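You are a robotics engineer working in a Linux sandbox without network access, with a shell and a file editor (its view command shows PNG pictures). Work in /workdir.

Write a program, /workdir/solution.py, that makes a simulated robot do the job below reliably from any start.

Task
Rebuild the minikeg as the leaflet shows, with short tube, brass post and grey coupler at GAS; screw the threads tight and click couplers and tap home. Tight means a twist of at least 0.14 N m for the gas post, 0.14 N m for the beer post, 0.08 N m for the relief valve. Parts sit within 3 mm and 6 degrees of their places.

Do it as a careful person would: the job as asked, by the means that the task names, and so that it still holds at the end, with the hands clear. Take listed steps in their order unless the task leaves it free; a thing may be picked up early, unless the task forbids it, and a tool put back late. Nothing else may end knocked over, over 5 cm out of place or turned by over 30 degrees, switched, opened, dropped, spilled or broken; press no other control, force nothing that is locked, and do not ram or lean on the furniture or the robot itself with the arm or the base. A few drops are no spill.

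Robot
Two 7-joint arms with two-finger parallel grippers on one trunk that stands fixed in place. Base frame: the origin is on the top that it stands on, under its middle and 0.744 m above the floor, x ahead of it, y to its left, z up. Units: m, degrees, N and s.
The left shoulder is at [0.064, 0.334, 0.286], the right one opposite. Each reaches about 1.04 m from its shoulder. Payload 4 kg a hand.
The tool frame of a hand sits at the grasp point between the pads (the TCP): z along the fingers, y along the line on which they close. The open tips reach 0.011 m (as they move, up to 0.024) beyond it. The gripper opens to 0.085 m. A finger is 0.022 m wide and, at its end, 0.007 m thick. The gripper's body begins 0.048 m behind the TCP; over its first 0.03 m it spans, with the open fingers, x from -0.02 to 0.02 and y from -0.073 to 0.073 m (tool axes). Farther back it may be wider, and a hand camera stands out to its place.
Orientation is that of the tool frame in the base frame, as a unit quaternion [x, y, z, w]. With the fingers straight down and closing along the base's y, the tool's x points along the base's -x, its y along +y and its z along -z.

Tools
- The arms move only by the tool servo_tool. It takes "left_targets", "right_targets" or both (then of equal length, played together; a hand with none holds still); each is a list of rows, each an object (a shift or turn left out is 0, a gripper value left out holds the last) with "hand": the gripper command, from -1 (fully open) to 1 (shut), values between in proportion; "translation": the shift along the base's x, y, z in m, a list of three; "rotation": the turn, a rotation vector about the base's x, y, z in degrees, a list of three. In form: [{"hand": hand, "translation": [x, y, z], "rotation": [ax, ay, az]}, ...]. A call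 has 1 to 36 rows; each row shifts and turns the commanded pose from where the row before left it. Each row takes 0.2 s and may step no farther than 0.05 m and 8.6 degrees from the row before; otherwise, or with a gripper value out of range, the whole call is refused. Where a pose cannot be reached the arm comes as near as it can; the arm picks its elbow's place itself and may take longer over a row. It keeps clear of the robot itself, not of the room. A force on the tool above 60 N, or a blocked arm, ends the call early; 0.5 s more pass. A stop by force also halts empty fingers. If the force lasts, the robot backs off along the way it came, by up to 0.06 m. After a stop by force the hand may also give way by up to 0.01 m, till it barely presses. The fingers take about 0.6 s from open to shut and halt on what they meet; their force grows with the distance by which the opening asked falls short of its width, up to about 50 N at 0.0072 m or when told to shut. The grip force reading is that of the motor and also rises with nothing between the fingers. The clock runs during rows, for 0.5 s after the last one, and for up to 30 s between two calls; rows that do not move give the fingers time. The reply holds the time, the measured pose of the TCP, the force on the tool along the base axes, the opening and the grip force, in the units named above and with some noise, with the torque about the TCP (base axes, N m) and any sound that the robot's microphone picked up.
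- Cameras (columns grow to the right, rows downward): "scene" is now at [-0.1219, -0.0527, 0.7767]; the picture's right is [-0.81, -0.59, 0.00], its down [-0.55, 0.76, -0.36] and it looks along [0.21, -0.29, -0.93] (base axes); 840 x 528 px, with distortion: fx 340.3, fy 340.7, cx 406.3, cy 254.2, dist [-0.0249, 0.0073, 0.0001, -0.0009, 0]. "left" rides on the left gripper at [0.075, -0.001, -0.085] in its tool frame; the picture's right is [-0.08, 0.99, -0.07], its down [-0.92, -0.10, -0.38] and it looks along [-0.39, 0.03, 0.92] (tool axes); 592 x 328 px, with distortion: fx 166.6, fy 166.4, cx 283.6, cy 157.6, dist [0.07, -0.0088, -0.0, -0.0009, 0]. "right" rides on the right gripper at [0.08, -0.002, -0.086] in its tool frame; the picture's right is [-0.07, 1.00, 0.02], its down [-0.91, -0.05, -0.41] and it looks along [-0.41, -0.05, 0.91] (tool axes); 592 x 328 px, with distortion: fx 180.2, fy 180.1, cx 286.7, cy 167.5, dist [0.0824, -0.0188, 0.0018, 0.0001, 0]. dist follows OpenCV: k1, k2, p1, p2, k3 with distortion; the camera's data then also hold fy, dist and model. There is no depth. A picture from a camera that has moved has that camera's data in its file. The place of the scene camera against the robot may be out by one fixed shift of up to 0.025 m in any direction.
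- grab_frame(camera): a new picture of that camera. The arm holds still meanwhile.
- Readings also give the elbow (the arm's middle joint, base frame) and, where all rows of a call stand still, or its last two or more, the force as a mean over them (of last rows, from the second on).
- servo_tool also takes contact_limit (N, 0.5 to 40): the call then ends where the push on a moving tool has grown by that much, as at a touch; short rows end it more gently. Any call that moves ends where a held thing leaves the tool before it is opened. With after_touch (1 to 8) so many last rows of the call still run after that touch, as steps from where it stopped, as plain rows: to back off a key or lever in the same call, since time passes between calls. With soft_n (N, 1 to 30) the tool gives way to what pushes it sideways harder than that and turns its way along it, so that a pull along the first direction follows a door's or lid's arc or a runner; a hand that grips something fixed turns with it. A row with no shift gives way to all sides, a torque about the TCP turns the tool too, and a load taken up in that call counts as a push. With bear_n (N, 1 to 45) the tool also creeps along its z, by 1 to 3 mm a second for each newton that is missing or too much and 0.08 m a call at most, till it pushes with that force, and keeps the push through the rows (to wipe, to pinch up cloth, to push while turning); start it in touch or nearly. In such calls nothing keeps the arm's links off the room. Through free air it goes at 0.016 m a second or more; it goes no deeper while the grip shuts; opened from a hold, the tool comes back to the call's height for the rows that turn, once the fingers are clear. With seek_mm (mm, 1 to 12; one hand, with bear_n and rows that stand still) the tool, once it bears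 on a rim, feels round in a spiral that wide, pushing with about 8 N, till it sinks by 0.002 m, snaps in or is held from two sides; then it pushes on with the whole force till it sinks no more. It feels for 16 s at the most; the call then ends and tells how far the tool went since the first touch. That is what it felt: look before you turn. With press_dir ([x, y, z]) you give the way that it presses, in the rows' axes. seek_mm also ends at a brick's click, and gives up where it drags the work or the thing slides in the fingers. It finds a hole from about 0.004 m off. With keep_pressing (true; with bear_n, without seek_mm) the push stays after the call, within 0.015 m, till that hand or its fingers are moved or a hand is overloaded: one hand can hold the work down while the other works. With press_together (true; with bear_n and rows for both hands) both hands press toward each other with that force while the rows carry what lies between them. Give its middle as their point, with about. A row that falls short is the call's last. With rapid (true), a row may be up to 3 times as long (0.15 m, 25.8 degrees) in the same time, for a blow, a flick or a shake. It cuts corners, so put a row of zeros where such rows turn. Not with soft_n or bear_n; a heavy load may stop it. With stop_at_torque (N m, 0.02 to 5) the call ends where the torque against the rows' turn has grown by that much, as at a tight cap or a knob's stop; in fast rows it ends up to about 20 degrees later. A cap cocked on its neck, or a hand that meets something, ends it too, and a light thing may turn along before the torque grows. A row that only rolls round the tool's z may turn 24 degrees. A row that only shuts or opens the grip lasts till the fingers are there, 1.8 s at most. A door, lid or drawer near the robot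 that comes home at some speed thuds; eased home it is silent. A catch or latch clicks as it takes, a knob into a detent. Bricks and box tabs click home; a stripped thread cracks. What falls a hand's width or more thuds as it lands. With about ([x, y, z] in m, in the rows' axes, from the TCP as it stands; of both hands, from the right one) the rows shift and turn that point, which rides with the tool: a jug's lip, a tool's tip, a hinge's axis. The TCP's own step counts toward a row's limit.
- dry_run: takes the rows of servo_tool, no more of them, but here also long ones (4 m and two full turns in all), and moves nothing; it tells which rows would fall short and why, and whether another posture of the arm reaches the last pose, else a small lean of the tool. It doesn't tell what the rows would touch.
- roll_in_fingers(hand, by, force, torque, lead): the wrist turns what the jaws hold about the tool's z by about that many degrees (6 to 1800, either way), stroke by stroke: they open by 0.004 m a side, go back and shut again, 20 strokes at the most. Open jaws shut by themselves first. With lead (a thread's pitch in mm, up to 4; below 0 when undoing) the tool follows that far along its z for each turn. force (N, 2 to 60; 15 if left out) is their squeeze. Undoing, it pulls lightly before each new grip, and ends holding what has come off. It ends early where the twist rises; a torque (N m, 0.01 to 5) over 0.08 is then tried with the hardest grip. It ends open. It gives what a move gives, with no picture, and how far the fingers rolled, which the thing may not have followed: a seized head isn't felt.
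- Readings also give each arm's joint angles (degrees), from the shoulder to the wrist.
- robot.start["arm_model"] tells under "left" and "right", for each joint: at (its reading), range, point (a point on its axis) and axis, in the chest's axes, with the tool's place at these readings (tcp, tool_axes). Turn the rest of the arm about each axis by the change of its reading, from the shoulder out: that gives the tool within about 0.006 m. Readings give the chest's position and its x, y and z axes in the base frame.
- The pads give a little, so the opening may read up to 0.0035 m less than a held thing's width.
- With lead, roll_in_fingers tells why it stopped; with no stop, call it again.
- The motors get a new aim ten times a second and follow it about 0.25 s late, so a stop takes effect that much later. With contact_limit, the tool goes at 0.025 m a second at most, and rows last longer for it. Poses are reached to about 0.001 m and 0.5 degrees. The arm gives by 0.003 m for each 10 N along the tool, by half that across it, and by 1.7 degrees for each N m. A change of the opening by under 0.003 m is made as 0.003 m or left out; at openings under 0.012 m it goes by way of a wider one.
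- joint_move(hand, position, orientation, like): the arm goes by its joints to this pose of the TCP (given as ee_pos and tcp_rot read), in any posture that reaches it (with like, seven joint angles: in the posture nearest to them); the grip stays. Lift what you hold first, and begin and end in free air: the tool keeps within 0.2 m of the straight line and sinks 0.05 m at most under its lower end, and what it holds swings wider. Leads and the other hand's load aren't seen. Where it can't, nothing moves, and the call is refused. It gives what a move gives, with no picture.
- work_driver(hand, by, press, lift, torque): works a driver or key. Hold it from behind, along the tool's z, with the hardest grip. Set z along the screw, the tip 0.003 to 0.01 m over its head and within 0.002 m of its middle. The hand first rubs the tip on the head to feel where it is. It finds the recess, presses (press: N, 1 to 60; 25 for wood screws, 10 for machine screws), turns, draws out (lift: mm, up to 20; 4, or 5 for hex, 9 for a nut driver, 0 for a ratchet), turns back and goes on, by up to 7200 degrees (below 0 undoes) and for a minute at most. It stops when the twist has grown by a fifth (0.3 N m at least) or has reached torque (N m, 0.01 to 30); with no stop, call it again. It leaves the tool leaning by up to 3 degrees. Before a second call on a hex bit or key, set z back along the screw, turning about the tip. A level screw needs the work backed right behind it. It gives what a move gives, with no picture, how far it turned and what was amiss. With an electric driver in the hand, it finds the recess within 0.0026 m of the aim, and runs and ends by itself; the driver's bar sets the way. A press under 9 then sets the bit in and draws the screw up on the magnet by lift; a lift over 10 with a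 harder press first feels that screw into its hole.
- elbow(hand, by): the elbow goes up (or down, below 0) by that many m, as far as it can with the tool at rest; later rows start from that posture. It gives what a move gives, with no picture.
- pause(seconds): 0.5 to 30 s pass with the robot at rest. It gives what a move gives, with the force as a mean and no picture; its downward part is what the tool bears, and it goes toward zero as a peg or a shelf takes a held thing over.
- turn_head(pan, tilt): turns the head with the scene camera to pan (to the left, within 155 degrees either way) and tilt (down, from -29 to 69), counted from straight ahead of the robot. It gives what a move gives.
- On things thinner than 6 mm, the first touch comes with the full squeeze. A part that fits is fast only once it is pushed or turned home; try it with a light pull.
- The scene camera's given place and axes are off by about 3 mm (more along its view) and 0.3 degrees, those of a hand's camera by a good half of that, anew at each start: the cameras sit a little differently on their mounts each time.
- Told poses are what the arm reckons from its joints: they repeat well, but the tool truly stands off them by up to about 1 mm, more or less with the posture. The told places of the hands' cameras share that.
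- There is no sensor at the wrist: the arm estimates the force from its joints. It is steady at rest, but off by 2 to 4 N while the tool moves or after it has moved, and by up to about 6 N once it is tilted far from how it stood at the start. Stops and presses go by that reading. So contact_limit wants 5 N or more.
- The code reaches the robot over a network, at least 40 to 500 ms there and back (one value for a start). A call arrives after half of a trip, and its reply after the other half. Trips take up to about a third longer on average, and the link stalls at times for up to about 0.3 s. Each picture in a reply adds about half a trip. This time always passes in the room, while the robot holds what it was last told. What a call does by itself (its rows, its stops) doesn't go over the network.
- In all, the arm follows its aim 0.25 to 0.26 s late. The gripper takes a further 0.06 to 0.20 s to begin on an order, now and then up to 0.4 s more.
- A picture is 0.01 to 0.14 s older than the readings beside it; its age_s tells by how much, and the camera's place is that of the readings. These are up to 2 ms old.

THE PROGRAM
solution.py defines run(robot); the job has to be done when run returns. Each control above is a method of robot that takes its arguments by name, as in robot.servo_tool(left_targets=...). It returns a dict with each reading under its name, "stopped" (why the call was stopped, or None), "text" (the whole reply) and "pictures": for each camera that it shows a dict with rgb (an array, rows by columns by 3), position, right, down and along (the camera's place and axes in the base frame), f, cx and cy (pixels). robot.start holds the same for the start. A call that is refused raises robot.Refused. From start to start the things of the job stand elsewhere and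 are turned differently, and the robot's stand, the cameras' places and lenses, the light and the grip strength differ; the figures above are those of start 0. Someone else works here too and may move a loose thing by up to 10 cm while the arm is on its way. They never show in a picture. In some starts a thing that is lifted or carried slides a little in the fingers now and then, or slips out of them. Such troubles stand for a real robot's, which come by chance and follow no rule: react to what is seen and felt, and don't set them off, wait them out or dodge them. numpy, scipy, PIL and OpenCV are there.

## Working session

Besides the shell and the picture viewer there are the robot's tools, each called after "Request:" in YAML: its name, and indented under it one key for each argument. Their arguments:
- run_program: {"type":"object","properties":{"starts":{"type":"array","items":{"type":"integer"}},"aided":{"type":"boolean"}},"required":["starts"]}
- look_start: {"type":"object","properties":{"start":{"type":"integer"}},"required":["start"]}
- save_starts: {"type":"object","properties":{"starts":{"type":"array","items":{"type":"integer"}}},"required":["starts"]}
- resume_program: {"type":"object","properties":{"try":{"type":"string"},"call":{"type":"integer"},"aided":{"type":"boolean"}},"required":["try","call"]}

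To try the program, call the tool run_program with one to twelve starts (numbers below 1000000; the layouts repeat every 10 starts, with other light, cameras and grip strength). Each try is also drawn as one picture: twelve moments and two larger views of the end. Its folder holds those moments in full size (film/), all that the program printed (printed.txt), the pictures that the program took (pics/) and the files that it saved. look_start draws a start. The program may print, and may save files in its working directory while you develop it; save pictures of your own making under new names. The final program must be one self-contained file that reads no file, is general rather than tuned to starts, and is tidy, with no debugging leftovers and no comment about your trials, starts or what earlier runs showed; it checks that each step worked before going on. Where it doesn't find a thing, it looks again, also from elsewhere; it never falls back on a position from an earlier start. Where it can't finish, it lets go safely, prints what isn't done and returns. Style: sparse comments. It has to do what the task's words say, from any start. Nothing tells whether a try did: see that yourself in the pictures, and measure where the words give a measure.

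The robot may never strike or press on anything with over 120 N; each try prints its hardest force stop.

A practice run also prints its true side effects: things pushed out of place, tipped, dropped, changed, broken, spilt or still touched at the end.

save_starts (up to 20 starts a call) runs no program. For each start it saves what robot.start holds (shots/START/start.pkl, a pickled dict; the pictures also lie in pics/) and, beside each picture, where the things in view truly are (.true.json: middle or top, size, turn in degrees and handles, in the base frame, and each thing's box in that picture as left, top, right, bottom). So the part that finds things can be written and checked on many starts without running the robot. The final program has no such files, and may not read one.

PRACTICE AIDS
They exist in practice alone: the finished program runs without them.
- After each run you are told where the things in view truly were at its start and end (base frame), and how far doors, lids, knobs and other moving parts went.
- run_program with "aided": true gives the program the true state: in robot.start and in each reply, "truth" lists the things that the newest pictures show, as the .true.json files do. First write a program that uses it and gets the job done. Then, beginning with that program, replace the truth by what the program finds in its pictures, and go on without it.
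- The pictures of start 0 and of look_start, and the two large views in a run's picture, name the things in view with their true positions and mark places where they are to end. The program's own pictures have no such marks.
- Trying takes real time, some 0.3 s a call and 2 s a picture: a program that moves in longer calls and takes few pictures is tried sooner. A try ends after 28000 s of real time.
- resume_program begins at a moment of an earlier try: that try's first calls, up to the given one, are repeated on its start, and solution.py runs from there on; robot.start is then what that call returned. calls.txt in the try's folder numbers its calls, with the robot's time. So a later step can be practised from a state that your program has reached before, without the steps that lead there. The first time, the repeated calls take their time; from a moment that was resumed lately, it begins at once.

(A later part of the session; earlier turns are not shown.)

```bash
cd /workdir && cat src/30_vision.py
```

```text
# ---------------------------------------------------------------- pictures

BINS = 12


def sample(image, uv):
    count = uv.size // 2
    flat = np.zeros(((count // 1024 + 1) * 1024, 2), np.float32)
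    flat[:count] = uv.reshape(-1, 2)
    values = cv2.remap(image, flat.reshape(-1, 1024, 2), None, cv2.INTER_LINEAR)
    return values.reshape(len(flat), -1)[:count].reshape(uv.shape[:-1] + image.shape[2:])


def blur(image, sigma):
    return cv2.GaussianBlur(image, (0, 0), sigma)


class View:
    """A picture with its camera, its colour edges and the solids known to hide parts of it."""

    def __init__(self, picture, tool=None):
        u, _, vt = np.linalg.svd(np.column_stack([picture['right'], picture['down'], picture['along']]))
        self.T = pose(picture['position'])
        self.T[:3, :3] = u @ vt
        self.tool = tool
        self.focal = np.array([picture['f'], picture.get('fy', picture['f'])], float)
        self.centre = np.array([picture['cx'], picture['cy']], float)
        self.dist = np.array(picture.get('dist', np.zeros(5)), float)
        self.rgb = np.asarray(picture['rgb'], np.float32)[..., :3]
        self.size = np.array(self.rgb.shape[1::-1])
        self.usable = np.zeros(self.rgb.shape[:2], np.float32)
        self.usable[3:-3, 3:-3] = 1
        self.widest = np.linalg.norm(self.undistort(np.array([[0, 0], [1, 0], [0, 1], [1, 1]]) * self.size), axis=1).max()
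        self.tensor = self.edge_tensor()

    @property
    def eye(self):
        return self.T[:3, 3]

    def edge_tensor(self):
        """Per pixel, the xx, xy and yy energy of sharp colour edges in units of the picture's grain."""
        mix = np.array([[1, 1, 1], [1, -1, 0], [1, 1, -2]], np.float32) / np.sqrt([[3], [2], [6]], dtype=np.float32)
        image = self.rgb @ mix.T
        level = np.sqrt(blur(image[..., 0], 5) + 25)[..., None]

        def slopes(sigma):
            smooth = blur(image, sigma)
            return [cv2.Sobel(smooth, cv2.CV_32F, *d, ksize=1) / level for d in ((1, 0), (0, 1))]
        (gx, gy), (wx, wy) = slopes(0.9), slopes(3.0)
        grain = np.median(np.hypot(gx - wx, gy - wy).reshape(-1, 3), axis=0)
        grain = np.hypot(grain, np.array([0.11, 0.04, 0.04], np.float32))
        gx, gy, wx, wy = gx / grain, gy / grain, wx / grain, wy / grain
        tensor = np.stack([(gx * gx).sum(2), (gx * gy).sum(2), (gy * gy).sum(2)], -1)
        broad = np.sqrt((wx * wx + wy * wy).sum(2) / (tensor[..., 0] + tensor[..., 2] + 1e-6))
        return tensor * (np.clip(1.1 - broad, 0, 0.7) ** 2 / 0.49)[..., None]

    def undistort(self, uv):
        K = np.array([[self.focal[0], 0, self.centre[0]], [0, self.focal[1], self.centre[1]], [0, 0, 1]])
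        uv = np.asarray(uv, float).reshape(-1, 1, 2)
        return cv2.undistortPointsIter(uv, K, self.dist, None, None, (3, 40, 1e-6)).reshape(-1, 2)

    def rays(self, uv):
        flat = self.undistort(uv)
        return unit(np.column_stack([flat, np.ones(len(flat))]) @ self.T[:3, :3].T)

    def at_height(self, uv, z):
        rays = self.rays(uv)
        return self.eye + rays * (z - self.eye[2]) / np.minimum(rays[:, 2:], -1e-3)

    def project(self, points):
        local = (np.asarray(points, float) - self.eye) @ self.T[:3, :3]
        depth = np.maximum(local[..., 2], np.hypot(local[..., 0], local[..., 1]) / (1.15 * self.widest) + 1e-9)
        x, y = local[..., 0] / depth, local[..., 1] / depth
        k1, k2, p1, p2, k3 = self.dist
        r2 = x * x + y * y
        gain = 1 + r2 * (k1 + r2 * (k2 + r2 * k3))
        bent = np.stack([x * gain + 2 * p1 * x * y + p2 * (r2 + 2 * x * x),
                         y * gain + 2 * p2 * x * y + p1 * (r2 + 2 * y * y)], -1)
        return np.where((depth > local[..., 2])[..., None], -1e3, bent * self.focal + self.centre)

    def mask(self, obstacles, level):
        """Marks as unusable the pixels in which one of the obstacles hides that level."""
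        columns, rows = -(-self.size // 4)
        far = self.at_height(np.stack(np.meshgrid(np.arange(columns), np.arange(rows)), -1) * 4 + 1.5, level)
        hidden = np.any([o.hides(self.eye, far) for o in obstacles] + [np.zeros(len(far))], axis=0).reshape(rows, columns).astype(np.float32)
        self.usable[cv2.resize(hidden, None, fx=4, fy=4)[:self.size[1], :self.size[0]] > 0.2] = 0

    def shows(self, points, within=np.inf):
        """Whether each point is in plain sight, and no farther off than that."""
        return (sample(self.usable, self.project(points)) > 0.9) & (np.linalg.norm(points - self.eye, axis=-1) < within)

    def scale(self, point):
        """Pixels a metre at this point."""
        return self.focal[0] / max((point - self.eye) @ self.T[:3, 2], 0.02)

    def edges_of(self, solids, T, step=2.0):
        """A body's outline in this picture: points on the body, pixels, normals, weights, outer or not."""
        scale = self.scale(apply(T, solids[0].middle))
        points, directions, weights, outer = outline(solids, apply(inverse(T), self.eye), step / scale)
        uv = self.project(apply(T, points))
        along = self.project(apply(T, points + 1e-5 * directions)) - uv
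        normals = unit(along[:, ::-1] * [1, -1] + 1e-12)
        return points, uv, normals, weights * scale * np.where(outer, 1, 0.6), outer

    def strength(self, uv, normals):
        """Strength of the edges at these pixels that run across the normals."""
        xx, xy, yy = np.moveaxis(sample(self.tensor, uv), -1, 0)
        nx, ny = normals[..., 0], normals[..., 1]
        return np.sqrt(np.maximum((xx - yy) * (nx * nx - ny * ny) + 4 * xy * nx * ny, 0))

    @cached_property
    def evidence(self):
        """For each of BINS directions of the normal, how much each pixel speaks for an edge (below zero: against)."""
        grid = np.stack(np.meshgrid(*map(np.arange, self.size)), -1).astype(np.float32)
        xx, xy, yy = np.moveaxis(self.tensor, -1, 0)
        maps = []
        for angle in np.arange(BINS) * np.pi / BINS:
            energy = np.maximum((xx - yy) * np.cos(2 * angle) + 2 * xy * np.sin(2 * angle), 0).astype(np.float32)
            normal = np.float32([np.cos(angle), np.sin(angle)])
            beside = np.maximum(*(cv2.remap(energy, grid + s * normal, None, cv2.INTER_LINEAR) for s in (-1, 1)))
            ridge = (energy >= beside) * energy / (energy + 12)
            maps.append(np.minimum(3.2 * blur(ridge, 1.2), 1) - 1.2 * blur(ridge, 5) - 0.2)
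        return np.array(maps)

    def votes(self, uv, normals):
        """The evidence for edges at these pixels."""
        u, v = (np.clip(uv[..., i] + 0.5, 0, self.size[i] - 1).astype(int) for i in (0, 1))
        direction = np.round(np.arctan2(normals[..., 1], normals[..., 0]) * BINS / np.pi).astype(int) % BINS
        pixel = v * self.size[0] + u
        return self.evidence.take(direction * self.usable.size + pixel) * self.usable.take(pixel)

    def nearest_edges(self, uv, normals, reach):
        """Offset along each normal to the likeliest edge, and how sure that edge is (0 to 1)."""
        offsets = np.arange(-np.ceil(reach) - 0.5, np.ceil(reach) + 0.6, 0.5)
        profile = self.strength(uv[:, None] + offsets[:, None] * normals[:, None], normals[:, None])
        before, peak, after = profile[:, :-2], profile[:, 1:-1], profile[:, 2:]
        where = offsets[1:-1] + 0.25 * (after - before) / np.maximum(2 * peak - before - after, 1e-6)
        sure = np.where((peak > before) & (peak >= after), peak ** 2 / (peak ** 2 + 12), 0)
        best = (sure * np.exp(-(np.clip(where, -99, 99) / reach) ** 2)).argmax(1)[:, None]
        sure = np.take_along_axis(sure, best, 1)[:, 0]
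        return np.where(sure > 0, np.take_along_axis(where, best, 1)[:, 0], 0), sure


def refine(sights, spread, reaches=(4, 3, 2, 1.5, 1.2)):
    """Fits x to the edges, held near zero by its spread. A sight is a view, a body's solids and its pose as a function of x."""
    spread = np.asarray(spread, float)
    x = np.zeros(len(spread))
    for reach in reaches:
        rows, misses, trust = [], [], []
        for view, solids, place in sights:
            points, uv, normals, weights, _ = view.edges_of(solids, place(x))
            offset, sure = view.nearest_edges(uv, normals, reach)
            moved = view.project([apply(place(x + dx), points) for dx in np.diag(spread * 1e-3)]) - uv
            rows.append(1e3 * (moved * normals).sum(-1).T)
            misses.append(offset)
            trust.append(sure * weights * (sample(view.usable, uv) > 0.9))
        J, miss, trust = np.vstack(rows), np.concatenate(misses), np.concatenate(trust)
        step = np.zeros(len(x))
        for width in (reach, reach / 2, reach / 3):
            w = 0.5 * trust / (1 + ((miss - J @ step) / width) ** 2)
            step = np.linalg.solve(J.T * w @ J + np.eye(len(x)), J.T * w @ miss - x / spread)
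        x = x + step * spread
    return x


def support(views, solids, T):
    """Share of a body's visible outline that lies on edges, and the visible length in pixels."""
    gained = total = 0.0
    for view in views:
        _, uv, normals, weights, _ = view.edges_of(solids, T)
        offset, sure = view.nearest_edges(uv, normals, 1.5)
        weights = weights * (sample(view.usable, uv) > 0.9)
        gained += weights @ (sure * np.exp(-(offset / 1.2) ** 2))
        total += weights.sum()
    return gained / (total + 1e-9), total


def best_shift(views, solids, T, shifts):
    """The best of some small shifts of a body, with its vote."""
    total = np.zeros(len(shifts))
    for view in views:
        points, uv, normals, weights, _ = view.edges_of(solids, T, 3.0)
        points = apply(T, np.vstack([solids[0].middle, points]))
        rates = (view.project(points + MM * np.eye(3)[:, None]) - view.project(points)) / MM
        moved = view.project(points[0] + shifts) - view.project(points[0])
        total += view.votes(uv + moved[:, None] + np.tensordot(shifts, rates[:, 1:] - rates[:, :1], 1), normals) @ weights
    return total.max(), pose(shifts[total.argmax()]) @ T


def disc(radius, step):
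    """Level shifts that fill a circle."""
    line = np.arange(-(radius // step), radius // step + 1) * step
    shifts = np.stack(np.meshgrid(line, line, [0.0]), -1).reshape(-1, 3)
    return shifts[np.linalg.norm(shifts, axis=1) <= radius]


def colour(views, solids, T, paint):
    """Median colour of what the views show of a body's solids of that paint."""
    seen = [np.zeros((0, 3))]
    for view in views:
        eye = apply(inverse(T), view.eye)
        for solid in solids:
            if solid.paint == paint:
                points = solid.middle + (solid.corners - solid.middle) * np.array([0.3, 0.55, 0.8])[:, None, None]
                points = points.reshape(-1, 3)
                first = np.argmin([s.crossing(eye, points) for s in solids], axis=0) == solids.index(solid)
                uv = view.project(apply(T, points[first]))
                seen.append(sample(view.rgb, uv)[sample(view.usable, uv) > 0.9])
    seen = np.vstack(seen)
    return np.median(seen, axis=0) if len(seen) else np.full(3, 128.0)
```

```bash
cd /workdir && cat src/40_motion.py
```

```text
# ---------------------------------------------------------------- the robot

def tip_reach(opening):
    """How far the fingertips stand beyond the TCP."""
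    return -0.0327 + np.sqrt(0.05715 ** 2 - (opening / 2 - 0.0057) ** 2)


def hand_balls(opening):
    """Balls (x, y, z, radius) that cover the hand; the first PAD_BALLS of them are the pads."""
    half, tip = opening / 2, tip_reach(opening)
    pads = [(x, s * (half + 0.0035), tip - z, 0.0045) for s in (-1, 1) for x in (-0.007, 0.007) for z in (0.005, 0.017, 0.029)]
    near, far = np.array([half + 0.012, tip - 0.05]), np.array([0.046 + 0.13 * opening, -0.062 - 0.17 * opening])
    links = [(0, s * y, z, 0.021) for s in (-1, 1) for y, z in np.linspace(near, far, 3)]
    body = [(0, -0.02, -0.07, 0.026), (0, 0.02, -0.07, 0.026), (-0.044, 0, -0.094, 0.021), (0.08, 0, -0.095, 0.031)]
    body += [(0.062, y, -0.152, 0.027) for y in (-0.03, 0, 0.03)] + [(0, 0, -z, 0.045) for z in (0.122, 0.16, 0.2, 0.24)]
    return np.array(pads + links + body)


PAD_BALLS, WIDE = 12, 0.085


def part_balls(kind):
    """Balls that cover a part, in its own frame."""
    balls = []
    for solid in SHAPES[kind]:
        if solid.paint != 'hole':
            axis = solid.normals[-1]
            along = (solid.corners - solid.middle) @ axis
            radius = np.linalg.norm(solid.corners - solid.middle - along[:, None] * axis, axis=1).max()
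            inset = min(radius, np.ptp(along) / 2)
            for s in np.linspace(along.min() + inset, along.max() - inset, int(np.ptp(along) / 0.015) + 1):
                balls.append([*(solid.middle + s * axis), radius])
    return np.array(balls)


@dataclass
class Obstacle:
    """A box, or a cylinder round its z, with its middle at T."""
    T: np.ndarray
    half: np.ndarray
    round: bool = False

    def distance(self, points):
        local = np.abs((points - self.T[:3, 3]) @ self.T[:3, :3])
        x, y, z = np.moveaxis(local, -1, 0)
        over = [np.hypot(x, y) - self.half[0]] if self.round else [x - self.half[0], y - self.half[1]]
        over = np.array(over + [z - self.half[2]])
        return np.sqrt((np.maximum(over, 0) ** 2).sum(0)) + np.minimum(over.max(0), 0)

    def hides(self, eye, points):
        """Whether the obstacle stands between the eye and each point."""
        start, ends = apply(inverse(self.T), eye), apply(inverse(self.T), points)
        rate = ends - start + 1e-12
        a, b = (-self.half - start) / rate, (self.half - start) / rate
        enter, leave = np.minimum(a, b), np.maximum(a, b)
        if self.round:
            square = (rate[..., :2] ** 2).sum(-1)
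            middle = -(rate[..., :2] @ start[:2]) / square
            chord = middle ** 2 - (start[:2] @ start[:2] - self.half[0] ** 2) / square
            chord = np.where(chord > 0, np.sqrt(np.abs(chord)), -9)
            enter[..., :2], leave[..., :2] = (middle - chord)[..., None], (middle + chord)[..., None]
        return np.maximum(enter.max(-1), 0) < np.minimum(leave.min(-1), 1)


def column(foot, radius, height):
    return Obstacle(pose(np.add(foot, height / 2 * UP)), np.array([radius, radius, height / 2]), True)


def rod(a, b, radius):
    axis = unit(b - a)
    across = np.cross(UP, axis)
    T = pose((a + b) / 2, unit(across + 1e-9) * np.arccos(np.clip(axis[2], -1, 1)))
    return Obstacle(T, np.array([radius, radius, np.linalg.norm(b - a) / 2]), True)


def finger_boxes(tool, opening):
    """Boxes round what a hand's camera sees of its own gripper."""
    half, tip = opening / 2, tip_reach(opening)
    boxes = [Obstacle(pose([0, 0, -0.078]), np.array([0.022, 0.05, 0.033]))]
    for s in (-1, 1):
        near, far = np.array([0, s * (half + 0.012), tip - 0.04]), np.array([0, s * (0.032 + 0.13 * opening), -0.075])
        link = pose((near + far) / 2) @ spin('x', -np.degrees(np.arctan2(*(near - far)[1:])))
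        boxes += [Obstacle(pose([0, s * (half + 0.0035), tip - 0.025]), np.array([0.012, 0.0047, 0.025])),
                  Obstacle(pose([0, s * (half + 0.011), tip - 0.03]), np.array([0.009, 0.007, 0.026])),
                  Obstacle(link, np.array([0.021, 0.017, np.linalg.norm(near - far) / 2 + 0.008]))]
    return [Obstacle(tool @ b.T, b.half) for b in boxes]


MAST = [column([0, 0, 0], 0.055, 0.12), Obstacle(pose([-0.005, 0, 0.14]), np.array([0.075, 0.04, 0.08])),
        rod(np.array([0, 0, 0.15]), np.array([-0.15, 0, 0.72]), 0.028), column([-0.14, 0, 0.68], 0.13, 0.25)]


class Link:
    """The robot's controls, and the newest readings that they gave."""

    def __init__(self, robot):
        self.robot = robot
        self.readings = dict(robot.start)

    def call(self, control, **arguments):
        try:
            reply = getattr(self.robot, control)(**arguments)
        except self.robot.Refused as refusal:
            raise Trouble(f'{control} was refused: {refusal}')
        self.readings.update(reply)
        return reply


class Arm:
    """One arm: its readings, its kinematics and its plain moves."""

    def __init__(self, link, name):
        self.link, self.name = link, name
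        start = link.robot.start
        model = start['arm_model'][name]
        origin, axes = np.array(start['chest position']), np.array(start['chest axes']).T
        self.zero = np.radians(model['at'])
        self.low, self.high = np.radians(model['range']).T
        self.pivots = origin + np.array(model['point']) @ axes.T
        self.axes = unit(np.array(model['axis']) @ axes.T)
        self.tcp, self.tool_axes = origin + axes @ model['tcp'], axes @ np.array(model['tool_axes']).T
        self.base = self.pivots[0] * [1, 1, 0]
        self.rest = self.base + [0.17, 0.29 * np.sign(self.base[1]), 0.36]
        self.plate = Obstacle(pose(self.base), np.array([0.054, 0.054, 0.02]))
        self.camera_fix = np.eye(4)
        self.load = None

    def reading(self, what):
        return np.array(self.link.readings[f'{self.name}_{what}'], float)

    @property
    def tool(self):
        T = pose(self.reading('ee_pos'))
        T[:3, :3] = Rotation.from_quat(self.reading('tcp_rot')).as_matrix()
        return T

    @property
    def joints(self):
        return np.radians(self.reading('joint angles'))

    @property
    def opening(self):
        return float(self.reading('gripper_width'))

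    def forward(self, q):
        """For each posture: the tool's pose, and a point on and the direction of each joint's axis."""
        change = np.atleast_2d(q) - self.zero
        R, t = np.tile(np.eye(3), (len(change), 1, 1)), np.zeros((len(change), 3))
        pivots, axes = [], []
        for pivot, axis, angle in zip(self.pivots, self.axes, change.T[:, :, None, None]):
            pivots.append(R @ pivot + t)
            axes.append(R @ axis)
            K = np.cross(np.eye(3), axis)
            R = R @ (np.eye(3) + np.sin(angle) * K + (1 - np.cos(angle)) * (K @ K))
            t = pivots[-1] - R @ pivot
        T = np.tile(np.eye(4), (len(change), 1, 1))
        T[:, :3, :3], T[:, :3, 3] = R @ self.tool_axes, R @ self.tcp + t
        return T, np.stack(pivots, 1), np.stack(axes, 1)

    def solve(self, goals, q, rounds=14):
        """Postures for tool poses, from the seeds q whose third joint is kept; also whether each is valid."""
        q = np.array(q, float)
        for _ in range(rounds):
            T, pivots, axes = self.forward(q)
            turn = Rotation.from_matrix(goals[:, :3, :3] @ T[:, :3, :3].transpose(0, 2, 1)).as_rotvec()
            error = np.hstack([goals[:, :3, 3] - T[:, :3, 3], 0.3 * turn])
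            J = np.concatenate([np.cross(axes, T[:, None, :3, 3] - pivots), 0.3 * axes], 2)
            J[:, 2] = 0
            step = (J @ np.linalg.solve(J.transpose(0, 2, 1) @ J + 5e-5 * np.eye(6), error[..., None]))[..., 0]
            q += step / np.maximum(1, np.abs(step).max(1, keepdims=True) / 0.7)
        q = (q + np.pi) % (2 * np.pi) - np.pi
        margin = np.radians([8, 5, 8, 1.2, 8, 4, 7])
        within = ((q > self.low + margin) & (q < self.high - margin)).all(1) & (q[:, 3] > np.radians(13))
        return q, within & (np.linalg.norm(error, axis=1) < 0.001)

    def seeds(self, goals, swivel):
        """Elbow-up postures close to those for the tool poses."""
        wrist = goals[:, :3, 3] - 0.31 * goals[:, :3, 2] - self.pivots[1]
        ahead = np.cross(self.axes[1], UP)
        out = np.hypot(wrist[:, 0], wrist[:, 1])
        span = np.clip(np.hypot(out, wrist[:, 2]), 0.2, 0.73)
        q = np.zeros((len(goals), 7))
        q[:, 0] = self.zero[0] + self.axes[0, 2] * (np.arctan2(wrist[:, 1], wrist[:, 0]) - np.arctan2(ahead[1], ahead[0]))
        q[:, 1] = np.arctan2(out, wrist[:, 2]) - np.arccos((0.421 ** 2 + span ** 2 - 0.314 ** 2) / (2 * 0.421 * span))
        q[:, 3] = np.pi - np.arccos((0.421 ** 2 + 0.314 ** 2 - span ** 2) / (2 * 0.421 * 0.314))
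        q[:, 2] = swivel
        T, _, axes = self.forward(q)
        bend = np.cross(T[:, :3, 2], goals[:, :3, 2])
        q[:, 4] = angle_about(axes[:, 4], axes[:, 5], bend)
        q[:, 5] = np.clip(np.arctan2(np.linalg.norm(bend, axis=1), (T[:, :3, 2] * goals[:, :3, 2]).sum(1)), 0.3, 2.2)
        T, _, axes = self.forward(q)
        q[:, 6] = angle_about(axes[:, 6], T[:, :3, 1], goals[:, :3, 1])
        return q

    def balls(self, q, opening, load=None):
        """Centres and radii of balls that cover pads, hand, load, forearm and upper arm, in this order."""
        T, pivots, _ = self.forward(q)
        hand = hand_balls(opening)
        if load is not None:
            carried = part_balls(load.kind)
            hand = np.vstack([hand, np.column_stack([apply(load.T, carried[:, :3]), carried[:, 3]])])
        centres = [hand[:, :3] @ T[:, :3, :3].transpose(0, 2, 1) + T[:, None, :3, 3]]
        for a, b, count in ((5, 3, 6), (3, 1, 7)):
            share = np.arange(count)[:, None] / count
            centres.append(pivots[:, None, a] * (1 - share) + pivots[:, None, b] * share)
        return np.concatenate(centres, 1), np.concatenate([hand[:, 3], np.full(6, 0.055), np.full(7, 0.062)])

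    def limbs(self):
        """The arm as it stands now, as obstacles."""
        T, pivots, _ = self.forward(self.joints)
        T, pivots = T[0], pivots[0]
        beyond = [(a - 0.05 * unit(b - a), b + 0.05 * unit(b - a)) for a, b in (pivots[[1, 3]], pivots[[3, 5]])]
        return [column(self.base, 0.05, 0.33), rod(*beyond[0], 0.06), rod(*beyond[1], 0.055),
                rod(apply(T, [0, 0, -0.35]), apply(T, [0, 0, -0.1]), 0.05),
                Obstacle(T @ pose([0.02, 0, -0.07]), np.array([0.08, 0.075, 0.1]))]

    def rows(self, rows, **options):
        return self.link.call('servo_tool', **{f'{self.name}_targets': rows}, **options)

    def slide(self, goal, step=0.04, **options):
        """Straight move of the tool."""
        shift, turn = goal[:3, 3] - self.tool[:3, 3], np.degrees(turn_between(self.tool, goal))
        count = int(np.clip(np.ceil(max(np.linalg.norm(shift) / step, np.linalg.norm(turn) / 8)), 1, 36))
        return self.rows([{'translation': (shift / count).tolist(), 'rotation': (turn / count).tolist()}] * count, **options)

    def miss(self, goal):
        """Distance from a pose, with a turn counted at a lever of 0.1 m."""
        return np.linalg.norm(goal[:3, 3] - self.tool[:3, 3]) + 0.1 * np.linalg.norm(turn_between(self.tool, goal))

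    def settle(self, goal, within=0.6 * MM):
        for _ in range(4):
            if self.miss(goal) < within:
                break
            if self.slide(goal)['stopped']:
                raise Trouble('the hand was stopped on its way')
        if self.miss(goal) > 4 * MM:
            raise Trouble('the hand does not get to its place')

    def feel(self, goal):
        """Slow, straight move that ends at a touch; tells whether it got there."""
        self.slide(goal, 0.006, contact_limit=10)
        return self.miss(goal) < 2 * MM

    def shift(self, by, **options):
        return self.rows([{'translation': np.asarray(by, float).tolist()}], **options)

    def lower(self, depth, step=2 * MM):
        """Lowers the tool, by that depth at most, till it rests lightly on something; tells whether it does."""
        start, count = self.tool[2, 3], int(np.ceil(depth / step))
        for asked in np.arange(1, count + 1) * depth / max(count, 1):
            self.shift(-depth / count * UP)
            short = asked - (start - self.tool[2, 3])
            if short > MM:
                self.shift((short - 0.3 * MM) * UP)
                return True
        return False

    def set_opening(self, opening):
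        return self.rows([{'hand': float(np.clip(1 - opening / 0.0425, -1, 1))}])

    def swing(self, q):
        """Move by the joints to a posture."""
        goal = self.forward(q)[0][0]
        reply = self.link.call('joint_move', hand=self.name, position=goal[:3, 3].tolist(), like=np.degrees(q).tolist(),
                               orientation=Rotation.from_matrix(goal[:3, :3]).as_quat().tolist())
        if reply['stopped']:
            raise Trouble(f"the {self.name} arm was stopped: {reply['stopped']}")


@dataclass
class Approach:
    """A way to a tool pose: the posture at a hover above it, and the posture at the pose."""
    arm: Arm
    index: int
    goal: np.ndarray
    hover: np.ndarray
    posture: np.ndarray
    cost: float


class Planner:
    """Finds postures and paths that keep an arm clear of what is known to be in the room."""

    def __init__(self, arms, scene):
        self.arms, self.scene = arms, scene
        self.random = np.random.default_rng(0)

    def other(self, arm):
        return self.arms[1 - self.arms.index(arm)]

    def clearance(self, arm, q, opening, load=None, skip=(), moving=False):
        """For each posture, the smallest gap at the pads and load, and the smallest gap elsewhere."""
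        centres, radii = arm.balls(q, opening, load)
        hand = len(radii) - 13
        gaps = centres[..., 2] - self.scene.table_z
        low, high = centres.min((0, 1)), centres.max((0, 1))
        neighbour = self.other(arm).limbs()[:None if moving else 1]
        for obstacle in self.scene.obstacles(skip) + MAST + neighbour:
            if obstacle.distance((low + high) / 2) < np.linalg.norm(high - low) / 2 + 0.1:
                gaps = np.minimum(gaps, obstacle.distance(centres))
        gaps[:, :hand + 1] = np.minimum(gaps[:, :hand + 1], column(arm.base, 0.06, 0.34).distance(centres[:, :hand + 1]))
        upper = np.linalg.norm(centres[:, :hand, None] - centres[:, None, -7:], axis=-1).min(2) - 0.062
        gaps[:, :hand] = np.minimum(gaps[:, :hand], upper)
        gaps -= radii
        fine = np.r_[:PAD_BALLS, len(hand_balls(opening)):hand]
        return gaps[:, fine].min(1), np.delete(gaps[:, :-2], fine, 1).min(1)

    def approaches(self, arm, goals, opening, lift, load=None, skip=()):
        """Ways to those of the tool poses that the arm can reach straight down from a hover, best first."""
        goals = np.reshape(goals, (-1, 4, 4))
        swivels = np.radians([0, 30, -30, 65, -65])
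        index = np.tile(np.arange(len(goals)), len(swivels))
        swivel = np.repeat(swivels, len(goals))
        near = np.linalg.norm(goals[index, :3, 3] - 0.31 * goals[index, :3, 2] - arm.pivots[1], axis=1) < 0.75
        index, swivel = index[near], swivel[near]
        if not len(index):
            return []
        q, ok = arm.solve(goals[index], arm.seeds(goals[index], swivel))
        index, q = index[ok], q[ok]
        if not len(index):
            return []
        hover, ok = arm.solve(pose(lift * UP) @ goals[index], q, 7)
        ok &= (np.abs(hover - q).max(1) < 1.0) & (np.minimum(q[:, 5], hover[:, 5]) > np.radians(10))
        index, q, hover = index[ok], q[ok], hover[ok]
        if not len(index):
            return []
        steps = np.linspace(0, 1, 2 + int(lift / 0.03))[:, None, None] if lift else np.zeros((1, 1, 1))
        fine, wide = self.clearance(arm, (q + steps * (hover - q)).reshape(-1, 7), opening, None, skip)
        fine, wide = fine.reshape(len(steps), -1).min(0), wide.reshape(len(steps), -1).min(0)
        ok = (fine > 0) & (wide > 0.002) if lift else (fine > 0.018) & (wide > 0.008)
        if load is not None:
            ok &= self.clearance(arm, hover, opening, load, skip)[0] > 0.003
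        to_limit = np.degrees(np.minimum(np.minimum(q, hover) - arm.low, arm.high - np.maximum(q, hover)))
        cost = (0.25 * np.abs(hover - arm.joints).max(1) + 0.5 * np.abs(q[:, 2]) + (np.clip(1 - to_limit / 25, 0, 1) ** 2).sum(1)
                + 3 * np.clip(1 - wide / 0.03, 0, 1) ** 2 + np.clip(1 - q[:, 5] / 0.5, 0, 1))
        order = [i for i in np.argsort(cost) if ok[i]]
        best = {index[i]: i for i in reversed(order)}
        return [Approach(arm, index[i], goals[index[i]], hover[i], q[i], cost[i]) for i in order if best[index[i]] == i]

    def detours(self, arm, start, goal, count):
        """Postures over those given and between them, with the hand higher."""
        shares = np.r_[[0] * 3, [1] * 3, [0.5] * 3, np.clip(self.random.uniform(-0.3, 1.3, count), 0, 1)][:, None]
        shifts = np.vstack([np.outer([0.05, 0.12, 0.2] * 3, UP), self.random.uniform([-0.15, -0.15, 0.03], [0.15, 0.15, 0.35], (count, 3))])
        seeds = start + shares * (goal - start)
        poses, (first, last) = arm.forward(seeds)[0], arm.forward([start, goal])[0][:, :3, 3]
        poses[:, :3, 3] = first + shares * (last - first) + shifts
        found, ok = arm.solve(poses, seeds)
        return found[ok & (np.abs(found - seeds).max(1) < 2)]

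    def route(self, arm, goal):
        """Postures to pass on the way to a posture; a load stays over the table."""
        ends = np.array([arm.joints, goal])
        levers = np.array([0.6, 0.6, 0.3, 0.55, 0.25, 0.33, 0.1])

        def gaps(q):
            return np.minimum(*self.clearance(arm, q, arm.opening, arm.load, moving=True))
        end_gaps, end_places = gaps(ends), arm.forward(ends)[0][:, :3, 3]

        def free(q, margin):
            places = arm.forward(q)[0][:, :3, 3]
            apart = np.linalg.norm(places[:, None] - end_places, axis=2)
            clear = gaps(q) > np.minimum(margin, (np.minimum(end_gaps, 0.02) - 0.003 + 0.2 * apart).min(1))
            inside = self.scene.inside_table
            return clear & (arm.load is None or inside(places) > min(margin, inside(end_places).min() - 0.01))

        def joined(a, b, margin):
            return free(np.linspace(a, b, 8 + int(np.linalg.norm((a - b) * levers) / 0.015)), margin).all()

        if joined(*ends, 0.025):
            return ends
        for count, margin in ((12, 0.025), (40, 0.018), (70, 0.008)):
            vias = np.vstack([ends, self.detours(arm, *ends, count)])
            nodes = vias[free(vias, margin)]
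            lengths = np.linalg.norm((nodes[:, None] - nodes) * levers, axis=2) + 0.08
            for share in (0.5, 0.25, 0.75):
                a, b = np.nonzero(np.triu(np.isfinite(lengths)))
                blocked = ~free(nodes[a] + share * (nodes[b] - nodes[a]), margin)
                lengths[a[blocked], b[blocked]] = lengths[b[blocked], a[blocked]] = np.inf
            while (onward := dijkstra(lengths, indices=1, return_predecessors=True)[1])[0] >= 0:
                path = [0]
                while path[-1] != 1 and joined(nodes[path[-1]], nodes[onward[path[-1]]], margin):
                    path.append(onward[path[-1]])
                if path[-1] == 1:
                    return nodes[path]
                lengths[path[-1], onward[path[-1]]] = lengths[onward[path[-1]], path[-1]] = np.inf
        return []

    def travel(self, arm, goal):
        """Moves the arm to a posture, if a path leads there."""
        path = self.route(arm, goal)
        for a, b in zip(path, path[1:]):
            hops = int(np.ceil(np.abs(b - a)[:6].max() / 0.8 + 1e-6))
            for q in np.linspace(a, b, hops + 1)[1:]:
                if np.abs(q - arm.joints).max() > 0.005:
                    arm.swing(q)
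        return len(path) > 0


def from_above(at, direction):
    """Tool pose with the fingers down and the camera's side toward a direction in degrees."""
    return pose(at) @ spin('z', direction) @ spin('x', 180)
```

```bash
cd /workdir && cat src/50_scene.py src/55_match.py src/56_room.py
```

```text
# ---------------------------------------------------------------- what is known of the room

@dataclass(eq=False)
class Part:
    """A part of the kit: its pose, how deep it stands in a hole, and how well the pictures bear it out."""
    kind: str
    T: np.ndarray
    buried: float = 0.0
    share: float = 0.0
    evidence: float = 0.0
    yellow: float = 0.0

    @cached_property
    def solids(self):
        return SHAPES[self.kind] + [Solid([(-1, 17), (self.buried / MM, 17)], 'hole', weight=0)] * bool(self.buried)

    @property
    def middle(self):
        return apply(self.T, [0, 0, LENGTH[self.kind] / 2])

    @property
    def foot(self):
        """Height of the lowest point."""
        return min(apply(self.T, s.corners)[:, 2].min() for s in SHAPES[self.kind] if s.paint != 'hole')

    def obstacles(self, margin=0.0):
        found = []
        for solid in SHAPES[self.kind]:
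            if solid.paint != 'hole':
                axis = solid.normals[-1]
                along = (solid.corners - solid.middle) @ axis
                radius = np.linalg.norm(solid.corners - solid.middle - along[:, None] * axis, axis=1).max()
                ends = [solid.middle + s * axis for s in (along.min() - margin, along.max() + margin)]
                found.append(rod(*apply(self.T, ends), radius + margin))
        return found


@dataclass(frozen=True)
class Seat:
    """Where a part goes. The heights are those of its foot in the keg's frame (mm): clear of what it
    goes over, on the rim if it misses, resting loose in the seat, and home."""
    kind: str
    port: str
    clear: float
    rim: float
    rests: float
    home: float
    turn: float = 0.0

    def at(self, scene, height):
        return scene.keg @ pose(PORTS[self.port] + height * MM * UP) @ spin('z', self.turn)


STEPS = [Seat('relief valve', 'lid', 153.4, 153.4, 150.4, 145.5),
         Seat('short tube', 'GAS', 153.4, 153.4, 112, 112), Seat('long tube', 'BEER', 153.4, 153.4, 29, 29),
         Seat('poppet', 'GAS', 156, 156, 148.7, 148.7), Seat('poppet', 'BEER', 156, 156, 148.7, 148.7),
         Seat('gas post', 'GAS', 190, 153.4, 149, 144), Seat('beer post', 'BEER', 190, 153.4, 149, 144),
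         Seat('gas coupler', 'GAS', 192, 192, 178, 173.6, 90), Seat('beer coupler', 'BEER', 192, 192, 178, 173.6),
         Seat('tap', 'BEER', 215.6, 215.6, 205, 200.6, -90)]


class Scene:
    def __init__(self):
        self.table_z = 0.0
        self.table = self.leaflet = self.keg = None
        self.blocks, self.loose, self.fitted, self.unknown = [], [], [], []

    def inside_table(self, points):
        """How far the points lie inside the table's edges."""
        return (TABLE / 2 - np.abs(apply(inverse(self.table), points)[..., :2])).min(-1)

    def below(self, seat):
        """The parts already fitted at a seat's port."""
        return [part for part in self.fitted if flat_distance(part.middle, seat.at(self, 0)[:3, 3]) < 0.02]

    def keg_solids(self):
        return KEG + [solid.moved(inverse(self.keg) @ part.T) for part in self.fitted for solid in SHAPES[part.kind]]

    def furniture(self):
        found = list(self.blocks)
        if self.leaflet is not None:
            found += [Obstacle(self.leaflet @ pose([-0.077, 0, 0.132]) @ spin('y', -30), np.array([0.01, 0.22, 0.162])),
                      Obstacle(self.leaflet @ pose([-0.15, 0, 0.1]), np.array([0.05, 0.222, 0.1]))]
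        if self.keg is not None:
            found += [column(self.keg[:3, 3], KEG_RADIUS, 0.14), column(self.keg[:3, 3], 0.05, 0.15)]
        return found

    def obstacles(self, skip=()):
        found = self.furniture() + self.unknown
        if self.leaflet is not None:
            back = np.sign(self.table[:3, 0] @ -self.leaflet[:3, 0])
            found.append(Obstacle(self.table @ pose([back * (TABLE[0] / 2 + 0.48), 0, 0]), np.array([0.5, 2, 2])))
        for part in self.loose + self.fitted:
            if part not in skip:
                found += part.obstacles(1.5 * MM)
        return found


SWEEP_RANGE = 0.38


def sight_angle(picture, tool):
    """Degrees between the tool's z and the middle of the free part of a hand camera's picture."""
    along = tool[:3, :3].T @ picture['along']
    upper_edge = np.degrees(np.arctan2(-along[0], along[2]) - np.arctan(picture['cy'] / picture['f']))
    return max((upper_edge + 33) / 2, 10)


class Eyes:
    """Takes pictures, and moves a hand to where its camera sees a point."""

    def __init__(self, link, arms, planner):
        self.link, self.arms, self.planner, self.scene = link, arms, planner, planner.scene
        start = link.robot.start['pictures']
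        self.mount = {arm: apply(inverse(arm.tool), start[arm.name]['position']) for arm in arms}
        self.sight = {arm: sight_angle(start[arm.name], arm.tool) for arm in arms}
        self.frame = {arm: View(start[arm.name], arm.tool) for arm in arms}
        for arm in arms:
            self.frame[arm].mask(finger_boxes(arm.tool, arm.opening), 0)

    def picture(self, camera):
        return self.link.call('grab_frame', camera=camera)['pictures'][camera]

    def from_head(self, pan):
        self.link.call('turn_head', pan=pan, tilt=66)
        view = View(self.picture('scene'))
        view.mask(MAST[:3] + [o for arm in self.arms for o in arm.limbs()], 0)
        return view

    def from_hand(self, arm, level):
        """A picture of things at that height."""
        view = View(self.picture(arm.name), arm.tool)
        view.T = arm.tool @ arm.camera_fix @ inverse(arm.tool) @ view.T
        robot = finger_boxes(arm.tool, arm.opening) + arm.limbs()[:2] + self.planner.other(arm).limbs() + MAST[:3]
        view.mask(robot + self.scene.furniture(), level)
        view.arm = arm
        return view

    def park(self, arm):
        if np.linalg.norm(arm.tool[:3, 3] - arm.rest) > 0.02:
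            ways = self.planner.approaches(arm, [from_above(arm.rest, a) for a in range(0, 360, 30)], arm.opening, 0, arm.load)
            if not any(self.planner.travel(arm, way.hover) for way in ways[:4]):
                raise Trouble(f'no way to rest the {arm.name} arm')

    def go(self, ways):
        """Takes the first of the ways to whose hover a path leads."""
        for way in ways[:4]:
            self.park(self.planner.other(way.arm))
            if self.planner.travel(way.arm, way.hover):
                return way
        raise Trouble('no clear path')

    def viewpoints(self, arm, point, distance, slant, unlike=()):
        """Ways to poses from which a hand camera sees a point, slant degrees off the vertical."""
        sight = spin('y', -self.sight[arm])[:3, 2]
        goals = []
        for direction in range(0, 360, 30):
            T = from_above([0, 0, 0], direction) @ spin('y', min(self.sight[arm] - slant, 0))
            eye = point - distance * T[:3, :3] @ sight
            blocked = any(o.hides(eye, point[None])[0] for o in self.scene.furniture() + MAST[:3] if o.distance(point) > 0.003)
            if not blocked and all(degrees_between(eye - point, view.eye - point) > 22 for view in unlike):
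                goals.append(pose(eye - T[:3, :3] @ self.mount[arm]) @ T)
        return self.planner.approaches(arm, goals, arm.opening, 0, arm.load)

    def look(self, point, distance, slant, arms=None, unlike=()):
        """A picture of a point from about that distance, unlike the views given."""
        point = np.asarray(point, float)
        for farther, angle in ((0, slant), (0.035, slant), (0.035, 15), (0.08, 25), (0.08, 40), (0.15, 25), (0.15, 45), (0.25, 45)):
            ways = [w for arm in arms or self.arms for w in self.viewpoints(arm, point, distance + farther, angle, unlike)]
            with suppress(Trouble):
                way = self.go(sorted(ways, key=lambda w: w.cost + 0.7 * flat_distance(w.arm.tool[:3, 3], point)))
                return self.from_hand(way.arm, point[2])
        raise Trouble('no viewpoint in reach')

    def sweep(self, centre, radius, views=(), least=5):
        """Pictures that, with those given, show the table round a place twice over."""
        scene, views = self.scene, list(views)
        fixtures = scene.furniture() + MAST[:3] + [column(arm.base, 0.05, 0.33) for arm in self.arms]
        points = disc(radius, 0.03) + [*centre[:2], scene.table_z + 0.01]
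        points = points[(scene.inside_table(points) > 0.01) & np.all([o.distance(points) > 0.012 for o in fixtures], 0)]
        stations = [from_above(spot + [*centre[:2], scene.table_z + 0.19], a) for spot in disc(radius + 0.1, 0.1) for a in range(0, 360, 60)]
        options = []
        for arm in self.arms:
            for way in self.planner.approaches(arm, stations, arm.opening, 0, arm.load):
                seen = self.frame[arm].shows(apply(self.frame[arm].tool @ inverse(way.goal), points), SWEEP_RANGE)
                for fixture in fixtures:
                    seen[seen] = ~fixture.hides(apply(way.goal, self.mount[arm]), points[seen])
                options.append((way, seen))
        times = sum((view.shows(points, SWEEP_RANGE) for view in views), np.zeros(len(points)))
        while True:
            wanted = np.maximum(2 - times, 0) ** 2
            options = [(way, seen) for way, seen in options if wanted @ seen >= least]
            if not options:
                return views
            options.sort(key=lambda option: wanted @ option[1] / (1.5 + option[0].cost + self.effort(option[0])))
            way, seen = options.pop()
            try:
                self.go([way])
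                views.append(self.from_hand(way.arm, scene.table_z))
                times += np.maximum(views[-1].shows(points, SWEEP_RANGE), 0.5 * seen)
            except Trouble:
                options = [option for option in options if option[0].arm is not way.arm or np.abs(option[0].hover - way.hover)[:4].max() > 0.5]

    def effort(self, way):
        """Roughly, the radians that the arms have to turn for a way."""
        other = self.planner.other(way.arm)
        return np.abs(way.hover - way.arm.joints).max() + 3 * np.linalg.norm(other.tool[:3, 3] - other.rest)


# ---------------------------------------------------------------- telling parts from pictures

# For each paint, a mix of the logarithms of red, green and blue, and how much it at least exceeds that of the surroundings.
PAINTS = {'red': ([1, -1, 0], 0.4), 'blue': ([-1, 0, 1], 0.4), 'brass': ([0, 1, -1], 0.22), 'steel': ([0, -1, 1], -0.22),
          'black': ([-1 / 3] * 3, 0.3), 'grey': ([1 / 3] * 3, -0.3)}
FOUND, GONE = 0.34, 0.22


def tint(views, part, paint):
    """Logarithm of the colour of the part's solids of that paint, against that of the surroundings."""
    points = part.middle + disc(0.06, 0.01)
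    around = np.vstack([sample(view.rgb, view.project(points[view.shows(points)])) for view in views] + [[110, 110, 110]])
    return np.log((colour(views, part.solids, part.T, paint) + 5) / (np.median(around, axis=0) + 5))


def paint_margin(views, part, paint):
    """By how much the part's solids of that paint look the part; below zero if they do not."""
    mix, least = PAINTS[paint]
    return tint(views, part, paint) @ mix - least


def polish(views, part, shift=2 * MM, rise=0.5 * MM):
    """The part with its pose fitted to the edges, and with the evidence for it."""
    about = pose(part.middle)
    start = inverse(about) @ part.T

    def place(x):
        return about @ pose(x[:3]) @ spin('z', x[3]) @ start
    T = place(refine([(view, part.solids, place) for view in views], [shift, shift, rise, 6], (3, 2, 1.5, 1.2)))
    share, length = support(views, part.solids, T)
    paints = {solid.paint for solid in part.solids} & set(PAINTS)
    off_colour = sum(np.clip(0.075 - paint_margin(views, replace(part, T=T), paint) / 2, 0, 0.15) for paint in paints)
    yellow = tint(views, replace(part, T=T), part.solids[0].paint) @ PAINTS['brass'][0]
    return replace(part, T=T, share=share, evidence=length * (share - off_colour - 0.25), yellow=yellow)


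def stances(kinds, spot, depth=0.0):
    """The ways in which parts can rest on a spot, or stand in a hole that deep; each with the turn after which it looks the same."""
    if depth:
        sinks = {kind: min(SINKS[kind], depth) for kind in kinds if kind in SINKS}
        return [(Part(kind, pose(spot - sink * UP), sink), 360 * (kind == 'tap')) for kind, sink in sinks.items()]
    return [(Part(kind, pose(spot) @ resting(kind, tilt, roll)), period) for kind in kinds for tilt, roll, period in RESTS[kind]]


def turned_tries(views, part, yaws, shifts):
    """The part at each of these turns with its best shift, the highest vote first."""
    about = pose(part.middle)
    tries = [best_shift(views, part.solids, about @ spin('z', yaw) @ inverse(about) @ part.T, shifts) for yaw in yaws]
    return [(vote, replace(part, T=T)) for vote, T in sorted(tries, key=lambda t: -t[0])]


def recognise(views, options, radius):
    """The likeliest poses, within a radius, of parts in the stances given."""
    pixel = 1 / max(view.scale(options[0][0].middle) for view in views)
    guesses = []
    for part, period in options:
        step = np.clip(np.degrees(8 * pixel / LENGTH[part.kind]), 4, 12)
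        tries = turned_tries(views, part, np.arange(0, max(period, 1), step), disc(radius, 1.8 * pixel))
        unlike = [t for t in tries if np.linalg.norm(turn_between(t[1].T, tries[0][1].T)) > 0.6]
        for _, rough in tries[:2] + unlike[:1]:
            guesses += turned_tries(views, rough, step * np.linspace(-0.5, 0.5, 5 if period else 1), disc(3 * pixel, 0.7 * pixel))[:1]
    guesses.sort(key=lambda guess: -guess[0])
    return sorted((polish(views, part) for _, part in guesses[:10]), key=lambda part: -part.evidence)


def in_doubt(guesses):
    """Whether another kind of part, or one that points another way, explains the pictures almost as well."""
    best = guesses[0]
    return any(other.evidence > 0.8 * best.evidence and (other.kind != best.kind or degrees_between(other.T[:3, 2], best.T[:3, 2]) > 30)
               for other in guesses)


# ---------------------------------------------------------------- finding the big things

def level_grid(centre, half, step):
    """Level grid of points round a centre; its first index runs along x."""
    xs, ys = (np.arange(-h, h, step) for h in half)
    return np.stack(np.meshgrid(xs, ys, [0.0], indexing='ij'), -1)[:, :, 0] + centre


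def shifted(image, cells):
    """The image as it reads so many cells farther along both axes."""
    return cv2.warpAffine(image, np.float32([[1, 0, -cells[1]], [0, 1, -cells[0]]]), image.shape[::-1], flags=cv2.INTER_NEAREST)


def peaks(score, apart, count):
    """Indices of the highest local maxima."""
    tops = np.argwhere((score == cv2.dilate(score, np.ones((2 * apart + 1,) * 2))) & (score > 0))
    return [tuple(top) for top in tops[np.argsort(-score[tuple(tops.T)])[:count]]]


def best_poses(grid, yaws, score_at, apart, count):
    """The poses on a grid with the highest scores, where score_at(yaw) scores the whole grid."""
    best, best_yaw = np.full(grid.shape[:2], -np.inf, np.float32), np.zeros(grid.shape[:2])
    for yaw in yaws:
        score = score_at(yaw)
        best_yaw[score > best] = yaw
        best = np.maximum(best, score)
    return [(best[i], pose(grid[i]) @ spin('z', best_yaw[i])) for i in peaks(best, apart, count)]


def line_maps(views, grid, within=np.inf):
    """For each of BINS directions, the evidence that a level edge runs that way through each point of the grid."""
    total, count = np.zeros((BINS,) + grid.shape[:2], np.float32), np.zeros(grid.shape[:2], np.float32)
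    for view in views:
        seen = view.shows(grid, within)
        uv = view.project(grid[seen])
        along_x, along_y = (view.project(grid[seen] + 1e-4 * axis) - uv for axis in np.eye(3)[:2])
        for plane, angle in zip(total, np.arange(BINS) * np.pi / BINS):
            plane[seen] += view.votes(uv, (np.cos(angle) * along_x + np.sin(angle) * along_y)[:, ::-1] * [1, -1])
        count += seen
    return total / (count + 0.5)


def line_score(maps, step, lines, yaw):
    """Evidence, in metres of edge, for level lines given by their ends, turned by yaw and put at each grid point."""
    total = np.zeros(maps.shape[1:], np.float32)
    for ends in lines:
        a, b = np.array(ends) @ spin('z', yaw)[:2, :2].T
        length = np.linalg.norm(b - a)
        shares = (np.arange(int(20 * np.sqrt(length))) + 0.5) / int(20 * np.sqrt(length))
        plane = maps[int(round(heading(b - a) * BINS / 180)) % BINS]
        for share in shares:
            total += shifted(plane, (a + share * (b - a)) / step) * np.float32(length / len(shares))
    return total


def rectangle(size):
    corners = np.array([[1, 1], [-1, 1], [-1, -1], [1, -1]]) * size[:2] / 2
    return list(zip(corners, np.roll(corners, 1, 0)))


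def fit_level(views, solids, T, spread, reaches=(4, 3, 2, 1.5, 1.2)):
    """Pose of an upright body fitted to the edges; spread is that of its x, y, z and turn."""
    def place(x):
        return pose(x[:3]) @ T @ spin('z', x[3])
    return place(refine([(view, solids, place) for view in views], spread, reaches))


def likeliest(views, options, *fitting):
    """Options (solids, pose), fitted and sorted by their evidence; each comes with its share of outline on edges."""
    rated = []
    for solids, T in options:
        T = fit_level(views, solids, T, *fitting)
        share, length = support(views, solids, T)
        rated.append((np.sqrt(length) * (share - 0.2), share, solids, T))
    return [option[1:] for option in sorted(rated, key=lambda option: -option[0])]


def find_keg(view, solids, near, half, height_spread):
    """The keg within half (x, y) of a place: the share of its outline that lies on edges, and its pose."""
    step = 0.003
    grid = level_grid(near + KEG_TOP * UP, half, step)
    maps = line_maps([view], grid)
    angles = np.arange(2 * BINS) * np.pi / BINS
    rims = [sum(shifted(maps[i % BINS], radius / step * np.array([np.sin(a), -np.cos(a)])) for i, a in enumerate(angles))
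            for radius in np.arange(0.078, 0.0901, 0.002)]
    bodies = [(KEG_BODY, pose(grid[i] - KEG_TOP * UP)) for i in peaks(np.max(rims, axis=0), 2, 6)]
    options = []
    for _, _, T in likeliest([view], bodies, [0.01, 0.01, height_spread, 0.01], (6, 4, 3, 2, 1.5))[:3]:
        turned = [best_shift([view], solids[len(KEG_BODY):], T @ spin('z', yaw), disc(0.005, 0.0015)) for yaw in range(0, 360, 4)]
        T = max(turned, key=lambda option: option[0])[1]
        options += [(solids, T), (solids, T @ spin('z', 180))]

    def gas_is_redder(T):
        red, blue = (np.log(colour([view], solids, T, paint) + 10) for paint in ('red', 'blue'))
        return np.tanh(10 * (red - blue) @ [1, 0, -1])
    found = [(share, T) for share, _, T in likeliest([view], options, [0.005, 0.005, height_spread, 2])]
    return max(found, key=lambda option: option[0] + 0.05 * gas_is_redder(option[1]), default=(0, None))


def find_table(views, scene, standing):
    """The table on which things stand at these spots."""
    step = 0.004
    grid = level_grid([0.2, 0, scene.table_z], (0.9, 1.2), step)
    maps = np.array([cv2.dilate(plane, np.ones((3, 3))) for plane in line_maps(views, grid)])

    def score_at(yaw):
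        carried = [np.abs((spot - grid)[..., :2] @ spin('z', yaw)[:2, :2]) < TABLE / 2 + 0.02 for spot in standing]
        return line_score(maps, step, rectangle(TABLE), yaw) * np.all(carried, axis=(0, 3))
    solids = [box([*-TABLE * 500, -0.1], [*TABLE * 500, 0])]
    options = [(solids, T) for _, T in best_poses(grid, np.arange(-15, 15.1, 0.5), score_at, 4, 8)]
    return likeliest(views, options, [0.005, 0.005, 0.0001, 0.5])[0][::2]


def find_leaflet(views, scene):
    step = 0.004
    grid = level_grid(scene.table[:3, 3], (0.5, 0.8), step)
    back, _, height = apply(spin('y', -30), [0, 0, 0.305])
    foot, top = line_maps(views, grid), line_maps(views, grid + height * UP)
    plate, on_table = np.array([0.193, 0.42]), scene.inside_table(grid) > 0.15

    def score_at(yaw):
        ridge = line_score(top, step, [[(back, -0.21), (back, 0.21)]], yaw)
        return (line_score(foot, step, np.array(rectangle(plate)) - [plate[0] / 2, 0], yaw) + cv2.dilate(ridge, np.ones((3, 3)))) * on_table
    yaws = [heading(scene.table[:3, 0]) + side + turn for side in (0, 180) for turn in np.arange(-10, 10.1, 1)]
    options = []
    for _, T in best_poses(grid, yaws, score_at, 2, 12):
        slid = [T @ pose([0, y, 0]) for y in np.arange(-0.06, 0.061, 0.004)]
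        options.append((LEAFLET, max(slid, key=lambda T: best_shift(views, LEAFLET, T, disc(0.005, 0.004))[0])))
    return likeliest(views, options, [0.005, 0.005, 0.0001, 1])[0][::2]


def find_blocks(views, scene):
    """The blocks in which parts may stand."""
    step = 0.0025
    grid = level_grid(scene.table[:3, 3], (0.45, 0.75), step)
    on_table = scene.inside_table(grid) > 0.03
    maps = {height: line_maps(views, grid + height * UP, 0.45) for height in set(BLOCKS[:, 2])}
    options = []
    for size in BLOCKS:
        solids = [box([*-size[:2] * 500, 0], [*size[:2] * 500, size[2] * 1000])]
        poses = best_poses(grid, range(0, 180, 2), lambda yaw: line_score(maps[size[2]], step, rectangle(size), yaw) * on_table, 4, 5)
        options += [(solids, T) for _, T in poses]
    blocks = []
    for share, solids, T in likeliest(views, options, [0.004, 0.004, 0.0005, 1.5]):
        half = np.ptp(solids[0].corners, axis=0) / 2
        spine = apply(T, np.linspace([-0.09, 0, 0.01], [0.09, 0, 0.01], 7))
        if share > 0.3 and all(block.distance(spine).min() > half[1] for block in blocks):
            blocks.append(Obstacle(raised(T, half[2]), half))
    return blocks[:2]


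def busy_spots(views, scene, fixtures):
    """Places on the table, off the fixtures, where edges of all directions crowd in every view; the busiest first."""
    step = 0.003
    grid = level_grid([*scene.table[:2, 3], scene.table_z + 0.015], (0.8, 0.8), step)
    total, count = np.zeros((2,) + grid.shape[:2], np.float32)
    clear = (scene.inside_table(grid) > 0.008) & np.all([o.distance(grid) > 0.008 for o in fixtures], 0)
    for view in views:
        seen = clear.copy()
        seen[clear] = view.shows(grid[clear], 0.42)
        if seen.any():
            strength = view.tensor[..., :1] + view.tensor[..., 2:]
            width = 0.008 * view.focal[0] / (view.eye[2] - scene.table_z)
            xx, xy, yy = sample(blur(view.tensor / (strength + 150), width), view.project(grid[seen])).T
            corners = (xx + yy) / 2 - 0.8 * np.hypot((xx - yy) / 2, xy) + 0.004
            total[seen] += np.log(np.maximum(corners / np.median(corners), 1))
            count += seen
    score = blur(total / (count + 1), 0.008 / step)
    return [(score[i], grid[i] - 0.015 * UP) for i in peaks(score, 5, 40) if score[i] > 0.3]
```

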